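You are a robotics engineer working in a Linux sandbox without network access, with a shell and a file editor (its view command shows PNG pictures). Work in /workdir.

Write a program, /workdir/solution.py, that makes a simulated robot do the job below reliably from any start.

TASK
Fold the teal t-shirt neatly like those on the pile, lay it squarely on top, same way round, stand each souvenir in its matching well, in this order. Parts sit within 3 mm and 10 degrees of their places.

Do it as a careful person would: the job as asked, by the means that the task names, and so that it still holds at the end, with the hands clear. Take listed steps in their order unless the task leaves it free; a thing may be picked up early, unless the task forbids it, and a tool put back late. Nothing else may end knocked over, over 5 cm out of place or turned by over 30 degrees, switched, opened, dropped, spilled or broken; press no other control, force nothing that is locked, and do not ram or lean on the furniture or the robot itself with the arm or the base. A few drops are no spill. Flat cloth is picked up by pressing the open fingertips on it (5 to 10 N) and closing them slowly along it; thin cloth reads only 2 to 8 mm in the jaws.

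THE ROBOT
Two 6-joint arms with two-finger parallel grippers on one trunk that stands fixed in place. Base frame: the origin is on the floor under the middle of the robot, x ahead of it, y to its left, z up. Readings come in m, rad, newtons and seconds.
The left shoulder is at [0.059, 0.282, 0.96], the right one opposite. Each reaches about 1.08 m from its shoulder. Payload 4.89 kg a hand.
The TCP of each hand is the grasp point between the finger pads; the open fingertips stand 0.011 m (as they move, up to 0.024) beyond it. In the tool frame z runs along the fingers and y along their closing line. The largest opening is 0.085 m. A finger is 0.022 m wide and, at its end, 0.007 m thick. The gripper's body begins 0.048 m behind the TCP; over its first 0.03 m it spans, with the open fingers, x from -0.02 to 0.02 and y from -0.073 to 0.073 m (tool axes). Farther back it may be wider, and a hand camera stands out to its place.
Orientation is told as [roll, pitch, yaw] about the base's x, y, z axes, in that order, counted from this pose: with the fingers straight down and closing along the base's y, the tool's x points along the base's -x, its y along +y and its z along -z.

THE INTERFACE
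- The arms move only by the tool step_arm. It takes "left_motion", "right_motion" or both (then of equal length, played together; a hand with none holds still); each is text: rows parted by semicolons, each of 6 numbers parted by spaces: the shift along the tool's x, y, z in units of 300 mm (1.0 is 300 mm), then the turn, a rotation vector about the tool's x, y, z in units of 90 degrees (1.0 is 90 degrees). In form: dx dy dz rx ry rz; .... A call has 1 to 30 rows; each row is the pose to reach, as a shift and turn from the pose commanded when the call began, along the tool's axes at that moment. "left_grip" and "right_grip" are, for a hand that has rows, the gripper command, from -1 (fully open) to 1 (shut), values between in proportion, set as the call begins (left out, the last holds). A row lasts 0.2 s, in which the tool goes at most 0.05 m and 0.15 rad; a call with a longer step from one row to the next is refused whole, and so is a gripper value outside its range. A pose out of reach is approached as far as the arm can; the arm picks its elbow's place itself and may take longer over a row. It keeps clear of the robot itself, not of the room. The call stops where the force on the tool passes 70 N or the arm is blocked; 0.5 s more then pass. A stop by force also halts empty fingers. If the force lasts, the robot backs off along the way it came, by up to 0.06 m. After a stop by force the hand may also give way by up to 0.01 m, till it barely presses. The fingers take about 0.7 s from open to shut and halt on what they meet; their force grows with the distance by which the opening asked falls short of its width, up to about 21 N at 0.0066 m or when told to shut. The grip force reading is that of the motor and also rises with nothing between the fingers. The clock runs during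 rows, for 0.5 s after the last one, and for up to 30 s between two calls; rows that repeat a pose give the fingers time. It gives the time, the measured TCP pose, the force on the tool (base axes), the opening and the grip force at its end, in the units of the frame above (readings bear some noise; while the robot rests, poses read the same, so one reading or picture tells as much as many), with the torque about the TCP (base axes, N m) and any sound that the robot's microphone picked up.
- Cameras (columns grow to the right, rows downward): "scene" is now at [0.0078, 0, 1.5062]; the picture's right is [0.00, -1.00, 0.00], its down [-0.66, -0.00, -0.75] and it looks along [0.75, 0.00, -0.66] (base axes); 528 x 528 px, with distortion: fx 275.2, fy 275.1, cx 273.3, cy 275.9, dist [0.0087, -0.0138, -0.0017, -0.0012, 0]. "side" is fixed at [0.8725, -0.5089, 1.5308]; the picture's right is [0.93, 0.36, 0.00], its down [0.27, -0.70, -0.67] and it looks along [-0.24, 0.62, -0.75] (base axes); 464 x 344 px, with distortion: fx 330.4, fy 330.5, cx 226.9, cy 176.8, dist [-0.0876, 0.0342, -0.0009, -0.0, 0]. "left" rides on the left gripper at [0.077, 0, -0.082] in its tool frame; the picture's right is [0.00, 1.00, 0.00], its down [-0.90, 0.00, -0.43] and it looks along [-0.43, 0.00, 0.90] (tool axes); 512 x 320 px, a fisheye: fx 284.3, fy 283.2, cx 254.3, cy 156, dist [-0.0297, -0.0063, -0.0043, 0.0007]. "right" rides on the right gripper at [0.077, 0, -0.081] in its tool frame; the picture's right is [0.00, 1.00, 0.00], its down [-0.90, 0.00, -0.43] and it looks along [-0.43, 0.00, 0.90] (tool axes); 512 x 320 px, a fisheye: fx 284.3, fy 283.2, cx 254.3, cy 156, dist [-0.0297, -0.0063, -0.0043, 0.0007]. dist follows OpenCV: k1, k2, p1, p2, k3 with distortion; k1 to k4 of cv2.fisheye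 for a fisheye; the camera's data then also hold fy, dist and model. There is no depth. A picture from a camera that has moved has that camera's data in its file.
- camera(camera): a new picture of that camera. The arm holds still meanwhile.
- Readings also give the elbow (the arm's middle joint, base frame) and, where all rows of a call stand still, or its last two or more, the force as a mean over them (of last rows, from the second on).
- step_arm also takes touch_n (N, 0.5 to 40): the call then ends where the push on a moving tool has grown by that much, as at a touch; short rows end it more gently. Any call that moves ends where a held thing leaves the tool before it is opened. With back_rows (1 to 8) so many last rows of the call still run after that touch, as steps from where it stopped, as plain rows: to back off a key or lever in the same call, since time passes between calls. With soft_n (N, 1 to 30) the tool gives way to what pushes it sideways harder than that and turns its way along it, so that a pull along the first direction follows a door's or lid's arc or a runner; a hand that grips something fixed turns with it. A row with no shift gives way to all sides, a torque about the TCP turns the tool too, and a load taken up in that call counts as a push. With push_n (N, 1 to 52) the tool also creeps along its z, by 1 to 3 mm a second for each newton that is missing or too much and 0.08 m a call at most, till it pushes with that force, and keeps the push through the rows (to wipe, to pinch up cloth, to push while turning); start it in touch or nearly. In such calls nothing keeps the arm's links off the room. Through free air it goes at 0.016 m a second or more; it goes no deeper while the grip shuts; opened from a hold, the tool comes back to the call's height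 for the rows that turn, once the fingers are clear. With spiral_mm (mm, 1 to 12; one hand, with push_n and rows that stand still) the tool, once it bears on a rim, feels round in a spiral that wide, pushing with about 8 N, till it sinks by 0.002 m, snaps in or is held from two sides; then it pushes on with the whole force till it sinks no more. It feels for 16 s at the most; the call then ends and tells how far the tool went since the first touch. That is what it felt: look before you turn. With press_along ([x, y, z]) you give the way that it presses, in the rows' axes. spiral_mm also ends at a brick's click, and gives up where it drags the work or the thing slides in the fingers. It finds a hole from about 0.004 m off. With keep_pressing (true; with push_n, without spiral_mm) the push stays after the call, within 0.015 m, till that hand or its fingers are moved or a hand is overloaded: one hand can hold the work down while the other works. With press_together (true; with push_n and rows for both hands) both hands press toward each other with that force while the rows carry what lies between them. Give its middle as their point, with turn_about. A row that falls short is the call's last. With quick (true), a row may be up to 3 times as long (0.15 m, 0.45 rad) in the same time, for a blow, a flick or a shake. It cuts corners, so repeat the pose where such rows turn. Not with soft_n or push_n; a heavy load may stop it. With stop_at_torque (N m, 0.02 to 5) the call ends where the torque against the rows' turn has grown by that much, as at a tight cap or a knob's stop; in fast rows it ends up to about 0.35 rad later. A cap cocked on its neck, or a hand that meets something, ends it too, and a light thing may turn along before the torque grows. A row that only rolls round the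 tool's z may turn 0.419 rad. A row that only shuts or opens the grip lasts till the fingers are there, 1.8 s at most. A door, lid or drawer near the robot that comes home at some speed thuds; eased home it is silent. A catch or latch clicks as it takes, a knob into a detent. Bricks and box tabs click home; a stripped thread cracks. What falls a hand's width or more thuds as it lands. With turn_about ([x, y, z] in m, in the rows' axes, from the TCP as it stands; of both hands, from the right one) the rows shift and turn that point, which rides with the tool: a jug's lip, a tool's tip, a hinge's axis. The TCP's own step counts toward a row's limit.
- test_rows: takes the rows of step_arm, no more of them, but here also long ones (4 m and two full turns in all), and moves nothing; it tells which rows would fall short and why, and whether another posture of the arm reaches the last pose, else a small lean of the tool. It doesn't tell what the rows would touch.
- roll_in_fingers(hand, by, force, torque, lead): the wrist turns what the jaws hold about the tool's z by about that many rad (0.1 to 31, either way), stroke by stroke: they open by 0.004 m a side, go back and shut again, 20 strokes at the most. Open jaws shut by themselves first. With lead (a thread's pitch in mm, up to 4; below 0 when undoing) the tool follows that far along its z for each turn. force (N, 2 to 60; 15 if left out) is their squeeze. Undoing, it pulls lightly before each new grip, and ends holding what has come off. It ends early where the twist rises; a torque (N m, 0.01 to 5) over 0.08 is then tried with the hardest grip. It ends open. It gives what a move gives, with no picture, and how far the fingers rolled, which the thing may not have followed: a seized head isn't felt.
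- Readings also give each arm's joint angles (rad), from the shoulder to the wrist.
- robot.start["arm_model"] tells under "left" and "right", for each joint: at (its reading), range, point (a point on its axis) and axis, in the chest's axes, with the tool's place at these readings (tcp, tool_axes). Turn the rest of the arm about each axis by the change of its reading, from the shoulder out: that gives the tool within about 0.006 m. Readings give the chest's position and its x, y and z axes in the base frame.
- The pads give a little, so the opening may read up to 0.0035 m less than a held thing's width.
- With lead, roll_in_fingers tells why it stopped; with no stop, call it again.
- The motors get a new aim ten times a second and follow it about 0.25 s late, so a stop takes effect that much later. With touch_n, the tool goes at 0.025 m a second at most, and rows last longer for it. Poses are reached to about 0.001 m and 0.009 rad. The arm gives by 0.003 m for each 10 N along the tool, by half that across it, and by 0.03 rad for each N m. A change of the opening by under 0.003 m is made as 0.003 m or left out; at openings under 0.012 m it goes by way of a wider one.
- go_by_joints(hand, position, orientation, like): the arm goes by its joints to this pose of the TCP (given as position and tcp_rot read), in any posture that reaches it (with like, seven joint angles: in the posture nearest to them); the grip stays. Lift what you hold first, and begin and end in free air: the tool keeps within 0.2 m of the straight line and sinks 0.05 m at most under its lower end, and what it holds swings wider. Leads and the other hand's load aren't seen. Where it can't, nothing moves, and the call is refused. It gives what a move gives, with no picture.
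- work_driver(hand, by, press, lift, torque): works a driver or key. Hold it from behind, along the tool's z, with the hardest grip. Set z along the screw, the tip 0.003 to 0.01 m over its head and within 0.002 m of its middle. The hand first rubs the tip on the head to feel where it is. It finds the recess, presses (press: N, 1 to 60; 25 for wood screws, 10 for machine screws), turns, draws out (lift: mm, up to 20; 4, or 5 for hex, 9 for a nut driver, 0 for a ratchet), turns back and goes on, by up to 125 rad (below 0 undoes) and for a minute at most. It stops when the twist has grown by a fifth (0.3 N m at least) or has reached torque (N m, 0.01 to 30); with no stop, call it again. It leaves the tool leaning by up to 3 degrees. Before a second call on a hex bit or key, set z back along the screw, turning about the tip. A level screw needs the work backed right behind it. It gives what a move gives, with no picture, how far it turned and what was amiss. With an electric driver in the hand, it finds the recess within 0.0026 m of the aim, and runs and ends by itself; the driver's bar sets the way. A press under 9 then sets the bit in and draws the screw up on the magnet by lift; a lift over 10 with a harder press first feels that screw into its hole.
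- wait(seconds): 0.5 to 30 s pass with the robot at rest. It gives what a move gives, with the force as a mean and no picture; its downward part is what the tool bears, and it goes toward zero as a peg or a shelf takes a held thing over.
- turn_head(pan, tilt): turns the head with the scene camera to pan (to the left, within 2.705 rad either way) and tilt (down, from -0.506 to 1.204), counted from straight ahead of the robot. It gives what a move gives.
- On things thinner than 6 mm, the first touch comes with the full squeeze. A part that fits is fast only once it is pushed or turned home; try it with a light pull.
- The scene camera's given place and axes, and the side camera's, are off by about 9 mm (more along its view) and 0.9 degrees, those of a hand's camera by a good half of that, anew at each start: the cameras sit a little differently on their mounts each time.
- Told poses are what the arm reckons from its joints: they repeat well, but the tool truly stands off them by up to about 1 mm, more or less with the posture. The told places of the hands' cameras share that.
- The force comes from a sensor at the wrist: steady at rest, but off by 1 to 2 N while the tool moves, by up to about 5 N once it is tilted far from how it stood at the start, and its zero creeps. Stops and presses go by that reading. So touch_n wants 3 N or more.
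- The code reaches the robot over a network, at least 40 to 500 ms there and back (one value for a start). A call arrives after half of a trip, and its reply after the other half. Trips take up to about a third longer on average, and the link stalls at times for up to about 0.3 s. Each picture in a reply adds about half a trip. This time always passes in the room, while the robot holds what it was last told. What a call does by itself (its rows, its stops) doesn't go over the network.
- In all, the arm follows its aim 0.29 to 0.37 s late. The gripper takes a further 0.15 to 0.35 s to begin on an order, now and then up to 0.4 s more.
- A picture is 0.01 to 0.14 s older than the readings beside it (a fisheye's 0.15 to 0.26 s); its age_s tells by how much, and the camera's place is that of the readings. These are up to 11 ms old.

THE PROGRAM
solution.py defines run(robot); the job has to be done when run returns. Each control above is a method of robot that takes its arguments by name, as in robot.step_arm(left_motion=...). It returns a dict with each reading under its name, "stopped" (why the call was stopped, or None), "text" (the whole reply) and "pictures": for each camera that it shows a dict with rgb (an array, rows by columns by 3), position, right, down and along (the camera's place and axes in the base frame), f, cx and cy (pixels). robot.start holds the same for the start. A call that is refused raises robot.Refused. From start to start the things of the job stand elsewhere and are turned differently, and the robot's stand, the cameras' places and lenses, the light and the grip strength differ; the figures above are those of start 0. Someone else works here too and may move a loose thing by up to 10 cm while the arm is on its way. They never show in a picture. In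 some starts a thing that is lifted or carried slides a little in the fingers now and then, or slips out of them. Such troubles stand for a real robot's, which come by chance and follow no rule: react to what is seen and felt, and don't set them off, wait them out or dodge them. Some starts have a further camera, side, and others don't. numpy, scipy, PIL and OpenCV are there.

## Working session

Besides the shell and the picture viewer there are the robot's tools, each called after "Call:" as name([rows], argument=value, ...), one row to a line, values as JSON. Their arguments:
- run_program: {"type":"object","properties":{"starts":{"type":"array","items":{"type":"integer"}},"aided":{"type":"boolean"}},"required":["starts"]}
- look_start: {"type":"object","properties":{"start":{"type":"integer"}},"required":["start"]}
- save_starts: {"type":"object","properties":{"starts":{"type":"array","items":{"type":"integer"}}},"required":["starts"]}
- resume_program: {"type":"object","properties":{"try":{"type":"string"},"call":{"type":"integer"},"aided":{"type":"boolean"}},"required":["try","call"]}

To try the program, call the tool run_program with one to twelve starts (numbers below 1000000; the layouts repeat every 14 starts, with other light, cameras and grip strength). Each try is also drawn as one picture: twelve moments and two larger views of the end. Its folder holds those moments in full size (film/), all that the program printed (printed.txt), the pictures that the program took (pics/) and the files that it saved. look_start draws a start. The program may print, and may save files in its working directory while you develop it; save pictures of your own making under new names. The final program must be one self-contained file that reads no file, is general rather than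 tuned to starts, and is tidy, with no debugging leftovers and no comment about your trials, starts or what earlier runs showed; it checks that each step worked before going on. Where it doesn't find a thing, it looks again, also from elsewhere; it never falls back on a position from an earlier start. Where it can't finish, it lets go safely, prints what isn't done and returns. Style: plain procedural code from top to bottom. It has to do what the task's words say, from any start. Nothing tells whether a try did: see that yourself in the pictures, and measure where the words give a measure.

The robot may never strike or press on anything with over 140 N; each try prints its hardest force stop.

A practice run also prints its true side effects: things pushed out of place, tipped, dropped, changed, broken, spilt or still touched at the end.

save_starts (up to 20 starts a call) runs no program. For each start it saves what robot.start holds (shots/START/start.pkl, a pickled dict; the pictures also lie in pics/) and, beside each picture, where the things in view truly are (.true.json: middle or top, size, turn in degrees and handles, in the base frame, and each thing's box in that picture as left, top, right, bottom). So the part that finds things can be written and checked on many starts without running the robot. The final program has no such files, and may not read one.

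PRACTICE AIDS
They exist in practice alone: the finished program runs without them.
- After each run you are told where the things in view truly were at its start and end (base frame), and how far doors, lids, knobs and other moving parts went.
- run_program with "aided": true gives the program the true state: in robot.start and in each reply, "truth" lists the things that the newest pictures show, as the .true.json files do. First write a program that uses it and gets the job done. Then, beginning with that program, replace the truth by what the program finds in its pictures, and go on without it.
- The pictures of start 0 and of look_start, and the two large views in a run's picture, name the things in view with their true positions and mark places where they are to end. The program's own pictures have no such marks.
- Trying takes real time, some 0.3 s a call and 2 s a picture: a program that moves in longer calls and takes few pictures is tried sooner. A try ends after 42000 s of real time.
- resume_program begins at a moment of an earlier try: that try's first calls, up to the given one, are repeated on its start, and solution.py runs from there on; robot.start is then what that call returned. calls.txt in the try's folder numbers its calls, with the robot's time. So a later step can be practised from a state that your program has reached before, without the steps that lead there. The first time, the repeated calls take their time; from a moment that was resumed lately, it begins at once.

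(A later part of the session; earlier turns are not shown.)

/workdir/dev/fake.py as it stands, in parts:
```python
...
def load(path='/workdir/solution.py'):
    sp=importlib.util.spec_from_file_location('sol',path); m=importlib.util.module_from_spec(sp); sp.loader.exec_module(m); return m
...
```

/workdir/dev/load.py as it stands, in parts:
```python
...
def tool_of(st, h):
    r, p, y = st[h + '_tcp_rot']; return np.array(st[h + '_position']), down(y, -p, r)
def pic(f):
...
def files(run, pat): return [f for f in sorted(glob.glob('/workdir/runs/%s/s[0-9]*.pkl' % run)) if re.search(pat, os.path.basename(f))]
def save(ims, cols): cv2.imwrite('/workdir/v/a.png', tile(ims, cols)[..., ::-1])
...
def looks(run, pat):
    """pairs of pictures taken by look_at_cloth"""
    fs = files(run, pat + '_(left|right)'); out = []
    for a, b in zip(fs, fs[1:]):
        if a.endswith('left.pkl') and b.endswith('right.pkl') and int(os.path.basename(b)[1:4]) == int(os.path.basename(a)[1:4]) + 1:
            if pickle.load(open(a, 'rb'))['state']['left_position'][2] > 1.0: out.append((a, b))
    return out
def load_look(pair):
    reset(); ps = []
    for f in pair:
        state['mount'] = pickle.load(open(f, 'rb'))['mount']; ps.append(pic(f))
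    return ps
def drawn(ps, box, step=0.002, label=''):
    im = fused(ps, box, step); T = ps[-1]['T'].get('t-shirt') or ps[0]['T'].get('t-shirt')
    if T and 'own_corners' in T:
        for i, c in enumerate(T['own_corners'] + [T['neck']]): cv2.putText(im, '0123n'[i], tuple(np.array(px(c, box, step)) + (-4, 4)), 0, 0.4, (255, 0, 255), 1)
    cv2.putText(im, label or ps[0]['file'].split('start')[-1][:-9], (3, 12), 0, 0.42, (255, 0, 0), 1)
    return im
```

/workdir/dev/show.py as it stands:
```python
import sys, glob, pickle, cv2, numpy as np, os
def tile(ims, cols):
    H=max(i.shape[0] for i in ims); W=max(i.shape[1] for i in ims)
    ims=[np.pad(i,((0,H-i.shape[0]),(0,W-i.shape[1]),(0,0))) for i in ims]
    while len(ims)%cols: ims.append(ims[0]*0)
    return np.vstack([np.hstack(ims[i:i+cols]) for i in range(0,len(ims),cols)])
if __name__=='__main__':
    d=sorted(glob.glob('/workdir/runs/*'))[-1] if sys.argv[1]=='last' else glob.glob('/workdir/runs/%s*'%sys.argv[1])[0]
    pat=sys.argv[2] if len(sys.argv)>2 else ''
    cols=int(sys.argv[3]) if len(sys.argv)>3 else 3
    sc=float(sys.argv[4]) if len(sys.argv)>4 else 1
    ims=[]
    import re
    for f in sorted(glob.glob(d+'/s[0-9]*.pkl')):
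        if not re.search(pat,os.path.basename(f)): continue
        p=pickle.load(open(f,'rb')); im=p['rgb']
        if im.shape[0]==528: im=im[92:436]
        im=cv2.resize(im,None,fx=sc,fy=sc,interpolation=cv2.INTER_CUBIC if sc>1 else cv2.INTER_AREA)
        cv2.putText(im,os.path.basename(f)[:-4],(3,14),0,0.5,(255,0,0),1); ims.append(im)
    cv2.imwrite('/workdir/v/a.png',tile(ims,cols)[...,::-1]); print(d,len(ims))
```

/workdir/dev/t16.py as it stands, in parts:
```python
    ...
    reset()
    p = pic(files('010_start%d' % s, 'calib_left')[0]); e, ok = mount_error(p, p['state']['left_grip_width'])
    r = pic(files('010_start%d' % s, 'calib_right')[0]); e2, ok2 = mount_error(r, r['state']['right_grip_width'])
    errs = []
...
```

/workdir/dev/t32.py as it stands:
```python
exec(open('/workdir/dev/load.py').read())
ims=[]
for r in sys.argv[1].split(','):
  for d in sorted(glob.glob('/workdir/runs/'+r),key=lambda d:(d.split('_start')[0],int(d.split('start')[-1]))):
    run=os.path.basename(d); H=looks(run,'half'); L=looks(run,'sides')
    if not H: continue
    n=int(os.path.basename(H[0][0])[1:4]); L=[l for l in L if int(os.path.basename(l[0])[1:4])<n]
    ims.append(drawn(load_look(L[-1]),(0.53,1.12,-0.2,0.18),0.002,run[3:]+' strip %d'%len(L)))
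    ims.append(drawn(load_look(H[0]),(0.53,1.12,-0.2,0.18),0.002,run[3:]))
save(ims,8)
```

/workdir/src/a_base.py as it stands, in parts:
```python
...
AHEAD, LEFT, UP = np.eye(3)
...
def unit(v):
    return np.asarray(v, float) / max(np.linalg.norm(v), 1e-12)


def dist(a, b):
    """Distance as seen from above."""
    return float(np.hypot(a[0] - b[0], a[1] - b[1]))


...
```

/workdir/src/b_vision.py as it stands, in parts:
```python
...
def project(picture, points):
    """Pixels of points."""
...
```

View /workdir/v/b.png

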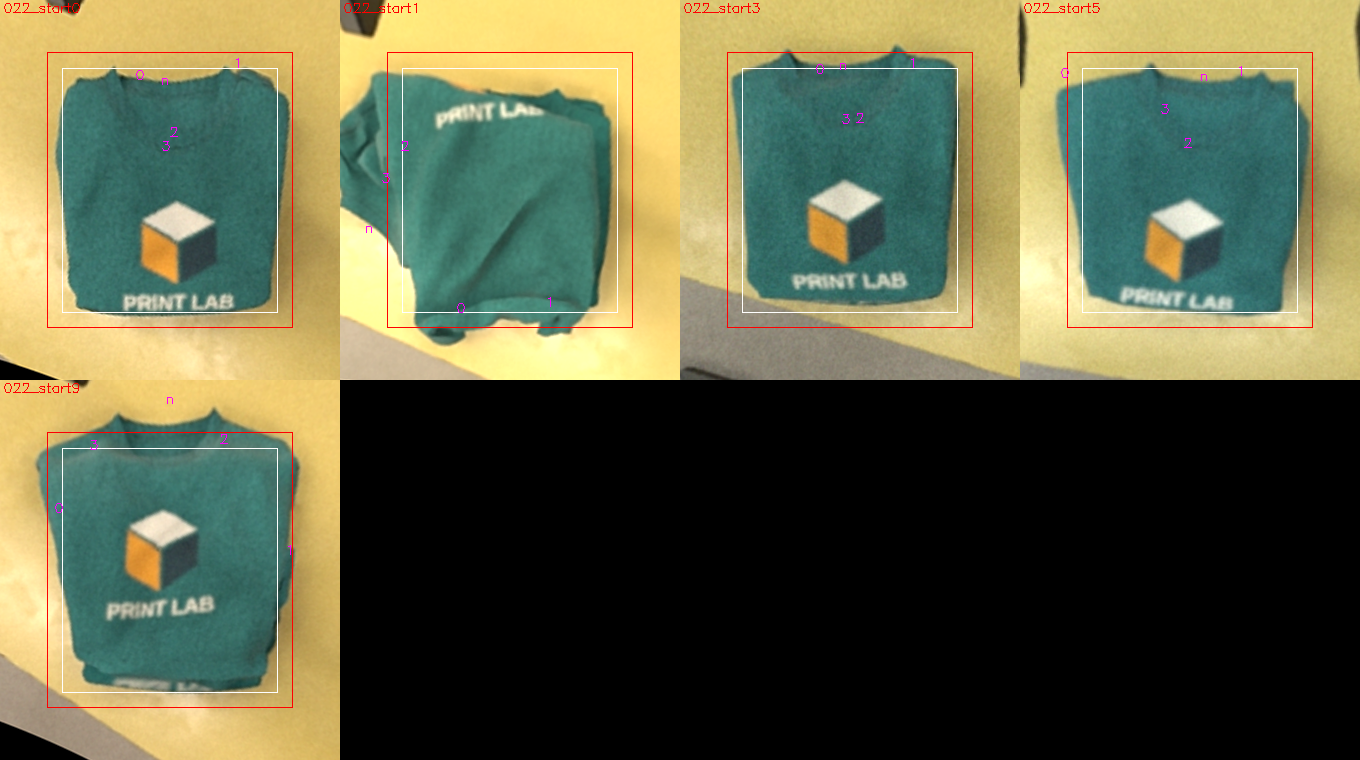

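View /workdir/v/a.png

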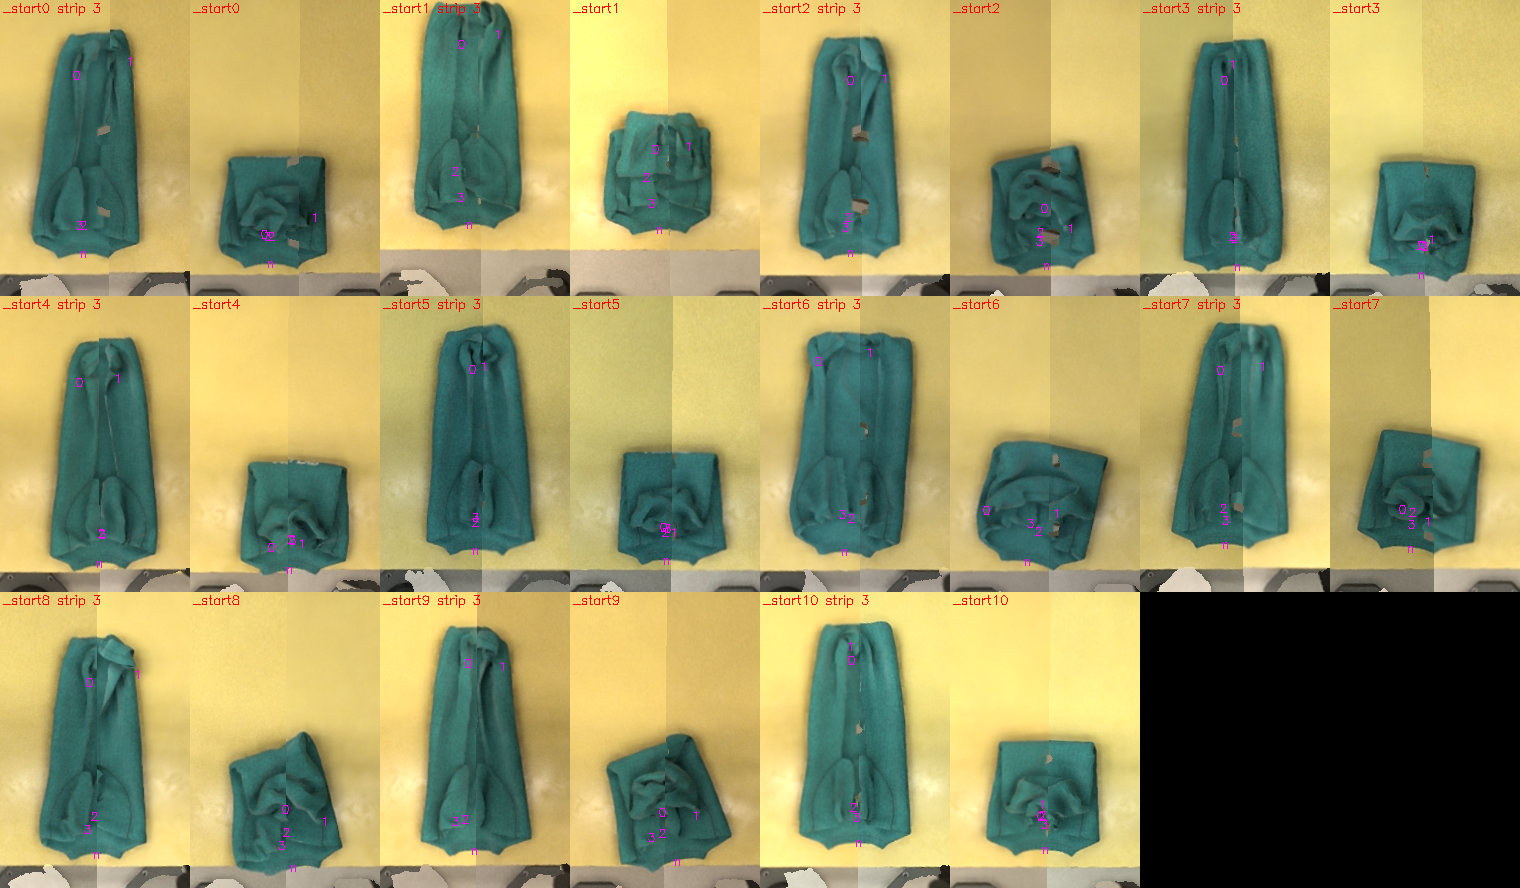

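```bash
cd /workdir && diff old/src019/g_fold.py src/g_fold.py | head -120; diff old/src019/f_cloth.py src/f_cloth.py | head -60; python3 dev/t32.py '019_*'; grep -h variant runs/019_*/log.txt | tr '\n' ' '
```

```text
84c84
<         line, pull = (0.1 - bite, 0) if holder == hand else (0.122 - bite / 2, 0.015)
---
>         line, pull = (0.103 - bite, 0) if holder == hand else (0.12 - bite / 2, 0.015)
90c90,99
< def fold_sides():
---
> def lies_spread(points):
>     """Whether the shirt lies at its full size, with neither shoulder tucked under."""
>     along = shirt_axis(points)
>     up, aside = (points - find_neck(points, along)).dot(np.c_[along, np.cross(UP, along)]).T
>     shoulders = aside[up < 0.1]
>     log('spread?', up.max(), len(points) * 4e-6, shoulders.min(), shoulders.max())  #D
>     return up.max() > 0.42 and len(points) * 0.002 ** 2 > 0.135 and min(-shoulders.min(), shoulders.max()) > 0.16
> 
> 
> def fold_sides(points):
92,94c101
<     points = cloth_points(look_at_cloth())
<     along, bite, gap = shirt_axis(points), 0.014, 0.045
<     if DEV['small']: bite, gap = 0.003, 0.03  #D
---
>     along, bite, gap = shirt_axis(points), 0.003, 0.03
97,99c104,106
<         up, aside = (points - neck) @ along, (points - neck) @ np.cross(UP, along)
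<         hand = max(HANDS, key=lambda hand: (aside * SIDE[hand]).max())
<         log('frame', neck, along, 'length', up.max(), 'widths', [[int(1000 * f(aside[np.abs(up - u) < 0.005])) for f in (np.min, np.max)] for u in (0.06, 0.14, 0.22, 0.3, 0.37)])  #D
---
>         up, aside = (points - neck) @ along, (points - neck) @ np.cross(UP, along)  #D
>         log('frame', neck, along, 'length', up.max(), 'widths', [[int(1000 * f(aside[np.abs(up - u) < 0.005], initial=0)) for f in (np.min, np.max)] for u in (0.06, 0.14, 0.22, 0.3, 0.37)])  #D
>         aside = (points - neck) @ np.cross(UP, along)
102c109
<         if not fold_side(points, neck, along, hand, bite, gap):
---
>         if not fold_side(points, neck, along, max(HANDS, key=lambda hand: (aside * SIDE[hand]).max()), bite, gap):
112,114c119
<     short, inside, gap, turn = 0.04, 0.008, 0.036, 0.6
<     if DEV['diagonal']: short, inside, gap, turn = 0.032, 0.024, 0.04, np.interp(neck[0], (0.58, 0.63), (1.25, 0.9))  #D
<     height = min(np.percentile(up, 99.5) - short, (1.02 - neck[0]) / along[0])
---
>     height = min(np.percentile(up, 99.5) - 0.04, (1.02 - neck[0]) / along[0])
116,117c121,122
<     spots = {hand: neck + along * height + left * SIDE[hand] * ((row * SIDE[hand]).max() - inside) for hand in HANDS}
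<     poses = {hand: pinch_pose(hand, spot, heading(-SIDE[hand] * turn), gap, 0.4) for hand, spot in spots.items()}
---
>     spots = {hand: neck + along * height + left * SIDE[hand] * ((row * SIDE[hand]).max() - 0.008) for hand in HANDS}
>     poses = {hand: pinch_pose(hand, spot, heading(-SIDE[hand] * 0.6), 0.036, 0.4) for hand, spot in spots.items()}
119,122c124,125
<     hover(poses, gap)
<     if pinch(poses):
<         raise Setback('cannot pinch the hem')
<     shift = -along * 2 * (height - 0.24) - left * (row.max() + row.min()) / 2
---
>     pinch_at(poses, 0.036)
>     shift = -along * 2 * (height - FOLDED[0]) - left * (row.max() + row.min()) / 2
129c132
<     """The middle of the packet's fold, which is its far edge, the yaw square to it, and its length."""
---
>     """The middle of the packet's fold, which is its far edge, the yaw square to it, and the packet's width there."""
137a141,149
> def is_neat(points):
>     """Whether the packet is square and of the size of those on the pile."""
>     _, yaw, at_fold = packet_fold(points)
>     length, width, _ = np.ptp(points @ spin(UP * yaw), axis=0)
>     filled = len(points) * 0.002 ** 2 / (length * width)
>     log('neat?', at_fold, length, width, filled)  #D
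>     return at_fold > 0.175 and 0.195 < width < 0.242 and 0.19 < length < 0.25 and filled > 0.83
> 
> 
184,186c196,197
<     hover(poses, 0.055)
<     if pinch(poses):
<         raise Setback('cannot pinch the fold')
---
>     pinch_at(poses, 0.055)
>     state['top'] = PILE_TOP + 0.025
196c207,232
<     state['top'], state['border'] = PILE_TOP + 0.025, 0.2
---
> 
> 
> def lies_squarely(picture, pile):
>     """Whether nothing hangs out over the pile at (x, y, yaw), and the print shows in its place on top."""
>     box, z, axes = np.repeat(pile[:2], 2) + (-0.22, 0.22, -0.22, 0.22), PILE_TOP + 0.015, spin(UP * pile[2])[:2, :2]
>     beyond = np.abs((cloth_points([picture], box, z)[:, :2] - pile[:2]) @ axes).max(axis=0) - np.array(FOLDED) / 2
>     red, places = top_view(picture, picture['rgb'][..., 0], box, 0.002, z)
>     places = (places[..., :2] - pile[:2]) @ axes
>     red *= (np.abs(places) < (0.1, 0.07)).all(axis=-1)
>     for emblem in blobs(morph(red > 0.55 * np.percentile(red, 99.5), cv2.MORPH_OPEN, 5), 250)[:1]:
>         along, across = (places[emblem].min(axis=0) + places[emblem].max(axis=0)) / 2
>         log('square?', beyond, along, across, emblem.sum())  #D
>         return beyond.max() < 0.014 and emblem.sum() < 1500 and -0.07 < along < -0.01 and abs(across) < 0.02
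>     return False
> 
> 
> def take_off_pile():
>     """Pinch the shirt that lies on the pile."""
>     make_way('right')
>     p, axes = pinch_pose('right', state['pile'], heading(state['pile'][2]), 0.04)
>     hover({'right': (p + UP * 0.06, axes)}, 0.04)
>     move({'right': (p + UP * 0.035, axes)}, 0.025, touch_n=5)
>     log('on pile', tips('right'), force('right'))  #D
>     grip({'right': 0.0}, 5)
>     log('on pile', opening('right'), force('right'))  #D
>     move({'right': (aim('right')[0] + UP * 0.04, axes)}, 0.1)
81a82,91
> def pinch_at(poses, gap):
>     """Pinch the cloth at these poses; a hand that misses tries again."""
>     for _ in range(3):
>         hover(poses, gap)
>         poses = {hand: poses[hand] for hand in pinch(poses)}
>         if not poses:
>             return
>     raise Setback('cannot pinch the shirt')
> 
> 
241c251
<     """Lower whatever the hands hold onto the middle of the table and let go."""
---
>     """Lower whatever the hands hold onto the middle of the table, clear of the pile, and let go."""
243c253,256
<     steps = [both(0.8, height, 0.26, 0.6, 0.6) for height in (0.35, 0.05)]
---
>     width = min(dist(tips('left'), tips('right')), 0.26) * (len(hands) == 2)
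>     steps = [both(0.8, height, width, 0.6, 0.6, MIDDLE + 0.09 * ('home' in state)) for height in (0.42, 0.05)]
>     if len(hands) == 1:
>         make_way(*hands)
245c258,259
<         move({hand: [raised(hand, aim(hand), TABLE + 0.35)] + [step[hand] for step in steps] for hand in hands})
---
>         move({hand: [held_at(hand, level(tips(hand), TABLE + 0.42), -SIDE[hand] * 0.6, 0.6)] + [step[hand] for step in steps]
>               for hand in hands})
246a261
>     state['top'] = PILE_TOP
[0.0|0] variant 1 1 False [0.0|0] variant 2 0 True [0.0|0] variant 3 1 True [0.0|0] variant 11 1 True [0.0|0] variant 5 1 False [0.0|0] variant 10 0 True [0.0|0] variant 3 1 True [0.0|0] variant 7 1 True [0.0|0] variant 3 1 True [0.0|0] variant 9 1 False [0.0|0] variant 6 0 True [0.0|0] variant 7 1 True 
```

View /workdir/v/a.png

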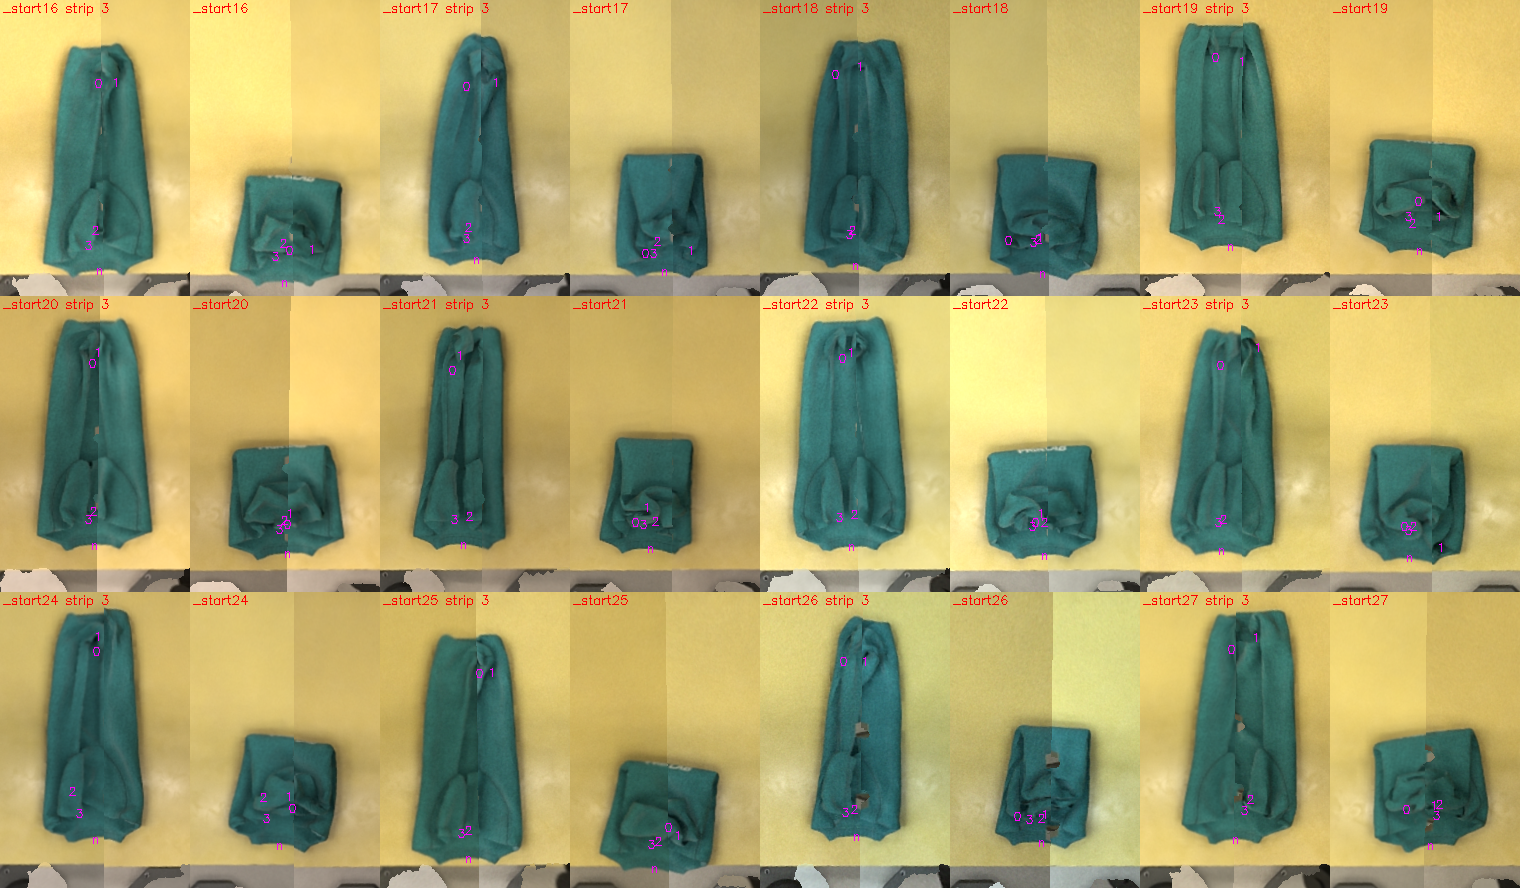

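```bash
cd /workdir && cat > dev/t33.py <<'E'
exec(open('/workdir/dev/load.py').read())
ims=[]
for run in sys.argv[1].split(','):
    H=looks(run,'half'); L=looks(run,'sides')
    n=int(os.path.basename(H[0][0])[1:4]); L=[l for l in L if int(os.path.basename(l[0])[1:4])<n]
    x=load_look(L[0])[0]['T']['t-shirt']['own_corners'][0][0]
    for l in L[:3]: ims.append(drawn(load_look(l),(x-0.16,x+0.06,-0.22,0.18),0.0008,run[3:]))
save(ims,3)
E
python3 dev/t33.py 022_start0,022_start2,022_start8,022_start6,022_start3; for s in 0 2 8 6 3; do awk '/== over/{exit} {print}' runs/022_start$s/log.txt | awk '/== sides/,/== half/' | grep 'side \|closed\|lifted' | cut -c1-170; echo; done
```

```text
[239.5|2487] side right {'left': [0.095, 0.217, 0.02], 'right': [0.42, 0.161, 0.039]}
[253.7|2650] closed {'left': (0.004, 7.9, 20.6), 'right': (0.0048, 7.2, 20.8)}
[255.1|2690] lifted {'left': 0.004, 'right': 0.0048}
[268.9|2916] side left {'right': [0.086, 0.183, 0.054], 'left': [0.391, 0.162, 0.038]}
[283.2|3141] closed {'right': (0.004, 7.2, 21.3), 'left': (0.004, 7.6, 21.0)}
[284.6|3184] lifted {'right': 0.004, 'left': 0.0036}

[247.4|2696] side right {'left': [0.118, 0.253, -0.016], 'right': [0.408, 0.15, 0.05]}
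[259.9|2843] closed {'left': (0.0024, 6.6, 22.5), 'right': (0.0043, 8.9, 22.4)}
[261.1|2882] lifted {'left': 0.0024, 'right': 0.0043}
[276.2|3208] side left {'right': [0.075, 0.192, 0.045], 'left': [0.385, 0.161, 0.039]}
[287.0|3326] closed {'right': (0.0032, 5.4, 22.8), 'left': (0.0051, 7.4, 23.1)}
[288.2|3378] lifted {'right': 0.0032, 'left': 0.0051}

[169.1|2159] side right {'left': [0.116, 0.25, -0.013], 'right': [0.409, 0.155, 0.045]}
[179.0|2277] closed {'left': (0.0023, 5.3, 22.7), 'right': (0.0043, 6.8, 22.8)}
[179.9|2305] lifted {'left': 0.0023, 'right': 0.0043}
[191.8|2545] side left {'right': [0.08, 0.187, 0.05], 'left': [0.39, 0.165, 0.035]}
[205.5|2821] closed {'right': (0.0043, 4.0, 7.5), 'left': (0.0039, 7.1, 22.7)}
[206.5|2855] lifted {'right': 0.0043, 'left': 0.0039}

[219.7|2777] side right {'left': [0.089, 0.201, 0.036], 'right': [0.414, 0.16, 0.04]}
[232.3|2987] closed {'left': (0.0036, 7.1, 30.0), 'right': (0.004, 8.3, 30.0)}
[233.3|3021] lifted {'left': 0.0036, 'right': 0.004}
[245.4|3255] side left {'right': [0.104, 0.185, 0.052], 'left': [0.404, 0.133, 0.067]}
[256.9|3449] closed {'right': (0.0032, 9.7, 29.6), 'left': (0.0027, 6.6, 29.7)}
[257.9|3478] lifted {'right': 0.0032, 'left': 0.0027}

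[216.1|2266] side right {'left': [0.088, 0.211, 0.026], 'right': [0.424, 0.166, 0.034]}
[226.7|2403] closed {'left': (0.0033, 6.6, 33.6), 'right': (0.0036, 7.6, 33.6)}
[227.7|2436] lifted {'left': 0.0033, 'right': 0.0036}
[238.1|2644] side left {'right': [0.08, 0.193, 0.044], 'left': [0.406, 0.165, 0.035]}
[247.7|2760] closed {'right': (0.0036, 7.1, 34.3), 'left': (0.0036, 4.8, 33.8)}
[248.8|2792] lifted {'right': 0.0036, 'left': 0.0036}
```

View /workdir/v/a.png

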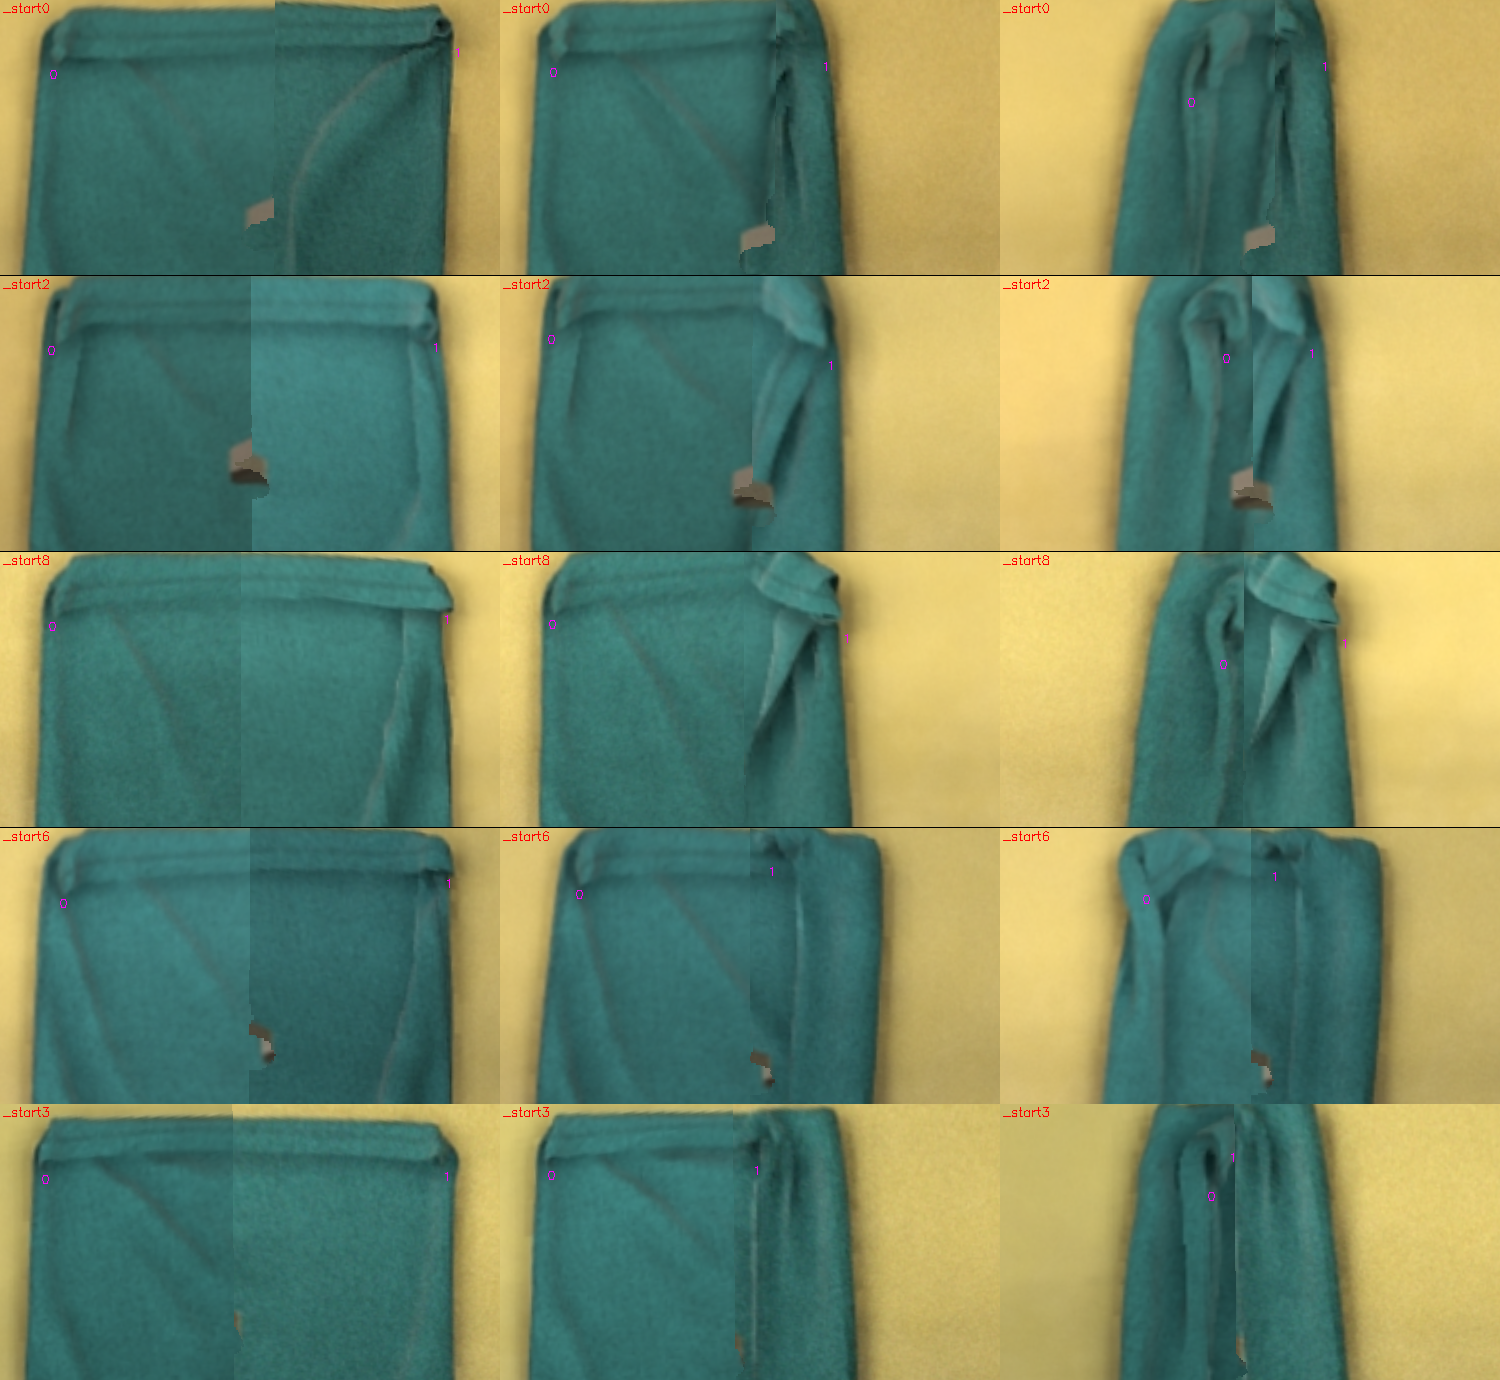

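```bash
cd /workdir && cat > dev/t34.py <<'E'
exec(open('/workdir/dev/load.py').read())
ims=[]
for d in sorted(glob.glob('/workdir/runs/019_*'))+sorted(glob.glob('/workdir/runs/022_*')):
    run=os.path.basename(d); fs=files(run,'lay-hang_scene')
    if not fs: continue
    p=load_look([fs[0]])[0]; T=p['T'].get('t-shirt'); st=p['state']
    if not T: continue
    L,R=tool_of(st,'left'),tool_of(st,'right'); l,r=L[0]+L[1][:,2]*0.024,R[0]+R[1][:,2]*0.024; m=(l+r)/2; a=unit(l-r); A=np.c_[np.cross(a,UP),a,UP]
    print(run,'w %.3f'%dist(l,r),[np.round((np.array(c)-m)@A*1000).astype(int).tolist() for c in T['own_corners']+[T['neck']]],st['left_grip_width'],st['right_grip_width'])
    c=m-UP*0.11; u,v=project(p,c); s=int(0.19*p['f']/np.linalg.norm(c-p['position']))
    im=cv2.resize(cv2.getRectSubPix(p['rgb'],(2*s,2*s),(float(u),float(v))),(250,250),interpolation=cv2.INTER_CUBIC)
    im=np.clip(im*1.4,0,255).astype(np.uint8); cv2.putText(im,run,(3,12),0,0.42,(255,0,0),1); ims.append(im)
save(ims,6)
E
python3 dev/t34.py; cp v/a.png v/b.png; python3 dev/onpile.py '019_*'
```

```text
019_start16 w 0.154 [[-15, -7, -206], [-5, -34, -215], [1, 7, -116], [7, 20, -155], [16, -5, -209]] 0.0069 0.0071
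019_start17 w 0.125 [[-28, 37, -187], [-2, -67, -189], [9, 15, -169], [-5, 14, -189], [24, 4, -236]] 0.0058 0.0068
019_start18 w 0.157 [[-9, 70, -200], [-13, -14, -179], [-3, 6, -162], [-20, 14, -170], [21, -12, -234]] 0.0044 0.0065
019_start19 w 0.170 [[-15, 60, -232], [-14, -52, -225], [1, 8, -158], [-3, 20, -137], [14, -4, -212]] 0.0068 0.0068
019_start20 w 0.160 [[-11, 21, -230], [-11, -41, -205], [4, -8, -140], [1, 5, -160], [17, -18, -209]] 0.0061 0.0068
019_start21 w 0.118 [[-6, 14, -199], [-26, -5, -218], [-12, -19, -162], [5, 2, -169], [21, -9, -220]] 0.0073 0.0059
019_start22 w 0.169 [[-32, 31, -218], [-10, -32, -228], [-7, -5, -141], [5, 18, -141], [15, 6, -208]] 0.0072 0.0064
019_start23 w 0.146 [[4, 17, -148], [-14, -73, -190], [9, -8, -153], [4, 8, -156], [13, 4, -220]] 0.0077 0.0065
019_start24 w 0.147 [[-24, -1, -210], [-9, -35, -191], [13, 41, -122], [7, 30, -158], [17, -1, -214]] 0.0068 0.0073
019_start25 w 0.159 [[-20, 2, -193], [-2, -56, -226], [-2, 5, -138], [2, 18, -143], [14, 8, -203]] 0.0063 0.006
019_start26 w 0.120 [[-16, 45, -218], [-11, -30, -201], [-20, -9, -176], [-1, 23, -196], [30, -11, -236]] 0.0029 0.005
019_start27 w 0.168 [[-2, 43, -219], [-3, -24, -178], [7, -11, -141], [-1, -1, -155], [28, 8, -221]] 0.0068 0.006
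022_start0 w 0.154 [[-20, 23, -211], [-24, -47, -222], [3, 5, -157], [-5, 6, -142], [14, 10, -211]] 0.0075 0.006
022_start1 w 0.155 [[-19, 8, 8], [-33, -55, 1], [3, 34, -273], [-49, 27, -274], [-100, 7, -278]] 0.0063 0.004
022_start10 w 0.158 [[-7, 38, -278], [0, -42, -279], [-6, -10, -279], [-8, -2, -279], [5, -18, -279]] 0.0 0.0
022_start3 w 0.151 [[-14, 17, -212], [-11, -43, -222], [-1, 5, -163], [-11, 4, -163], [19, 10, -225]] 0.0053 0.0059
022_start4 w 0.161 [[-58, -39, -278], [24, -69, -217], [27, -44, -150], [-12, 25, -279], [55, -131, -210]] 0.0 0.008
022_start5 w 0.156 [[-6, 116, -237], [-6, -29, -214], [-17, 8, -141], [-5, 29, -182], [24, -5, -213]] 0.0052 0.0069
022_start9 w 0.149 [[-47, 86, -201], [-45, -102, -139], [3, -23, -224], [-11, 38, -240], [11, -1, -278]] 0.0019 0.0061
019_start16 h0 [0.106, 0.01, 0.786] h1 [0.118, -0.038, 0.787] n [0.112, -0.006, 0.799] top 0.818
019_start17 h0 [0.075, 0.051, 0.783] h1 [0.085, -0.071, 0.788] n [0.131, 0.001, 0.772] top 0.831
019_start18 h0 [0.109, 0.097, 0.784] h1 [0.092, -0.029, 0.799] n [0.13, -0.014, 0.773] top 0.818
019_start19 h0 [0.136, 0.06, 0.787] h1 [0.13, -0.068, 0.779] n [0.117, -0.009, 0.793] top 0.813
019_start20 h0 [0.131, 0.045, 0.78] h1 [0.106, -0.059, 0.785] n [0.109, -0.02, 0.795] top 0.82
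019_start21 h0 [0.105, 0.012, 0.793] h1 [0.123, -0.02, 0.787] n [0.119, -0.019, 0.793] top 0.825
019_start22 h0 [0.113, 0.021, 0.79] h1 [0.124, -0.055, 0.791] n [0.115, -0.002, 0.805] top 0.822
019_start23 h0 [0.064, 0.023, 0.813] h1 [0.088, -0.07, 0.791] n [0.112, 0.01, 0.782] top 0.825
019_start24 h0 [0.119, 0.016, 0.78] h1 [0.09, -0.044, 0.795] n [0.115, -0.002, 0.797] top 0.823
019_start25 h0 [0.111, 0.016, 0.787] h1 [0.122, -0.067, 0.794] n [0.104, 0.006, 0.798] top 0.82
019_start26 h0 [0.109, 0.064, 0.782] h1 [0.09, -0.033, 0.792] n [0.132, -0.021, 0.771] top 0.834
019_start27 h0 [0.134, 0.06, 0.778] h1 [0.084, -0.044, 0.806] n [0.127, -0.005, 0.784] top 0.821
```

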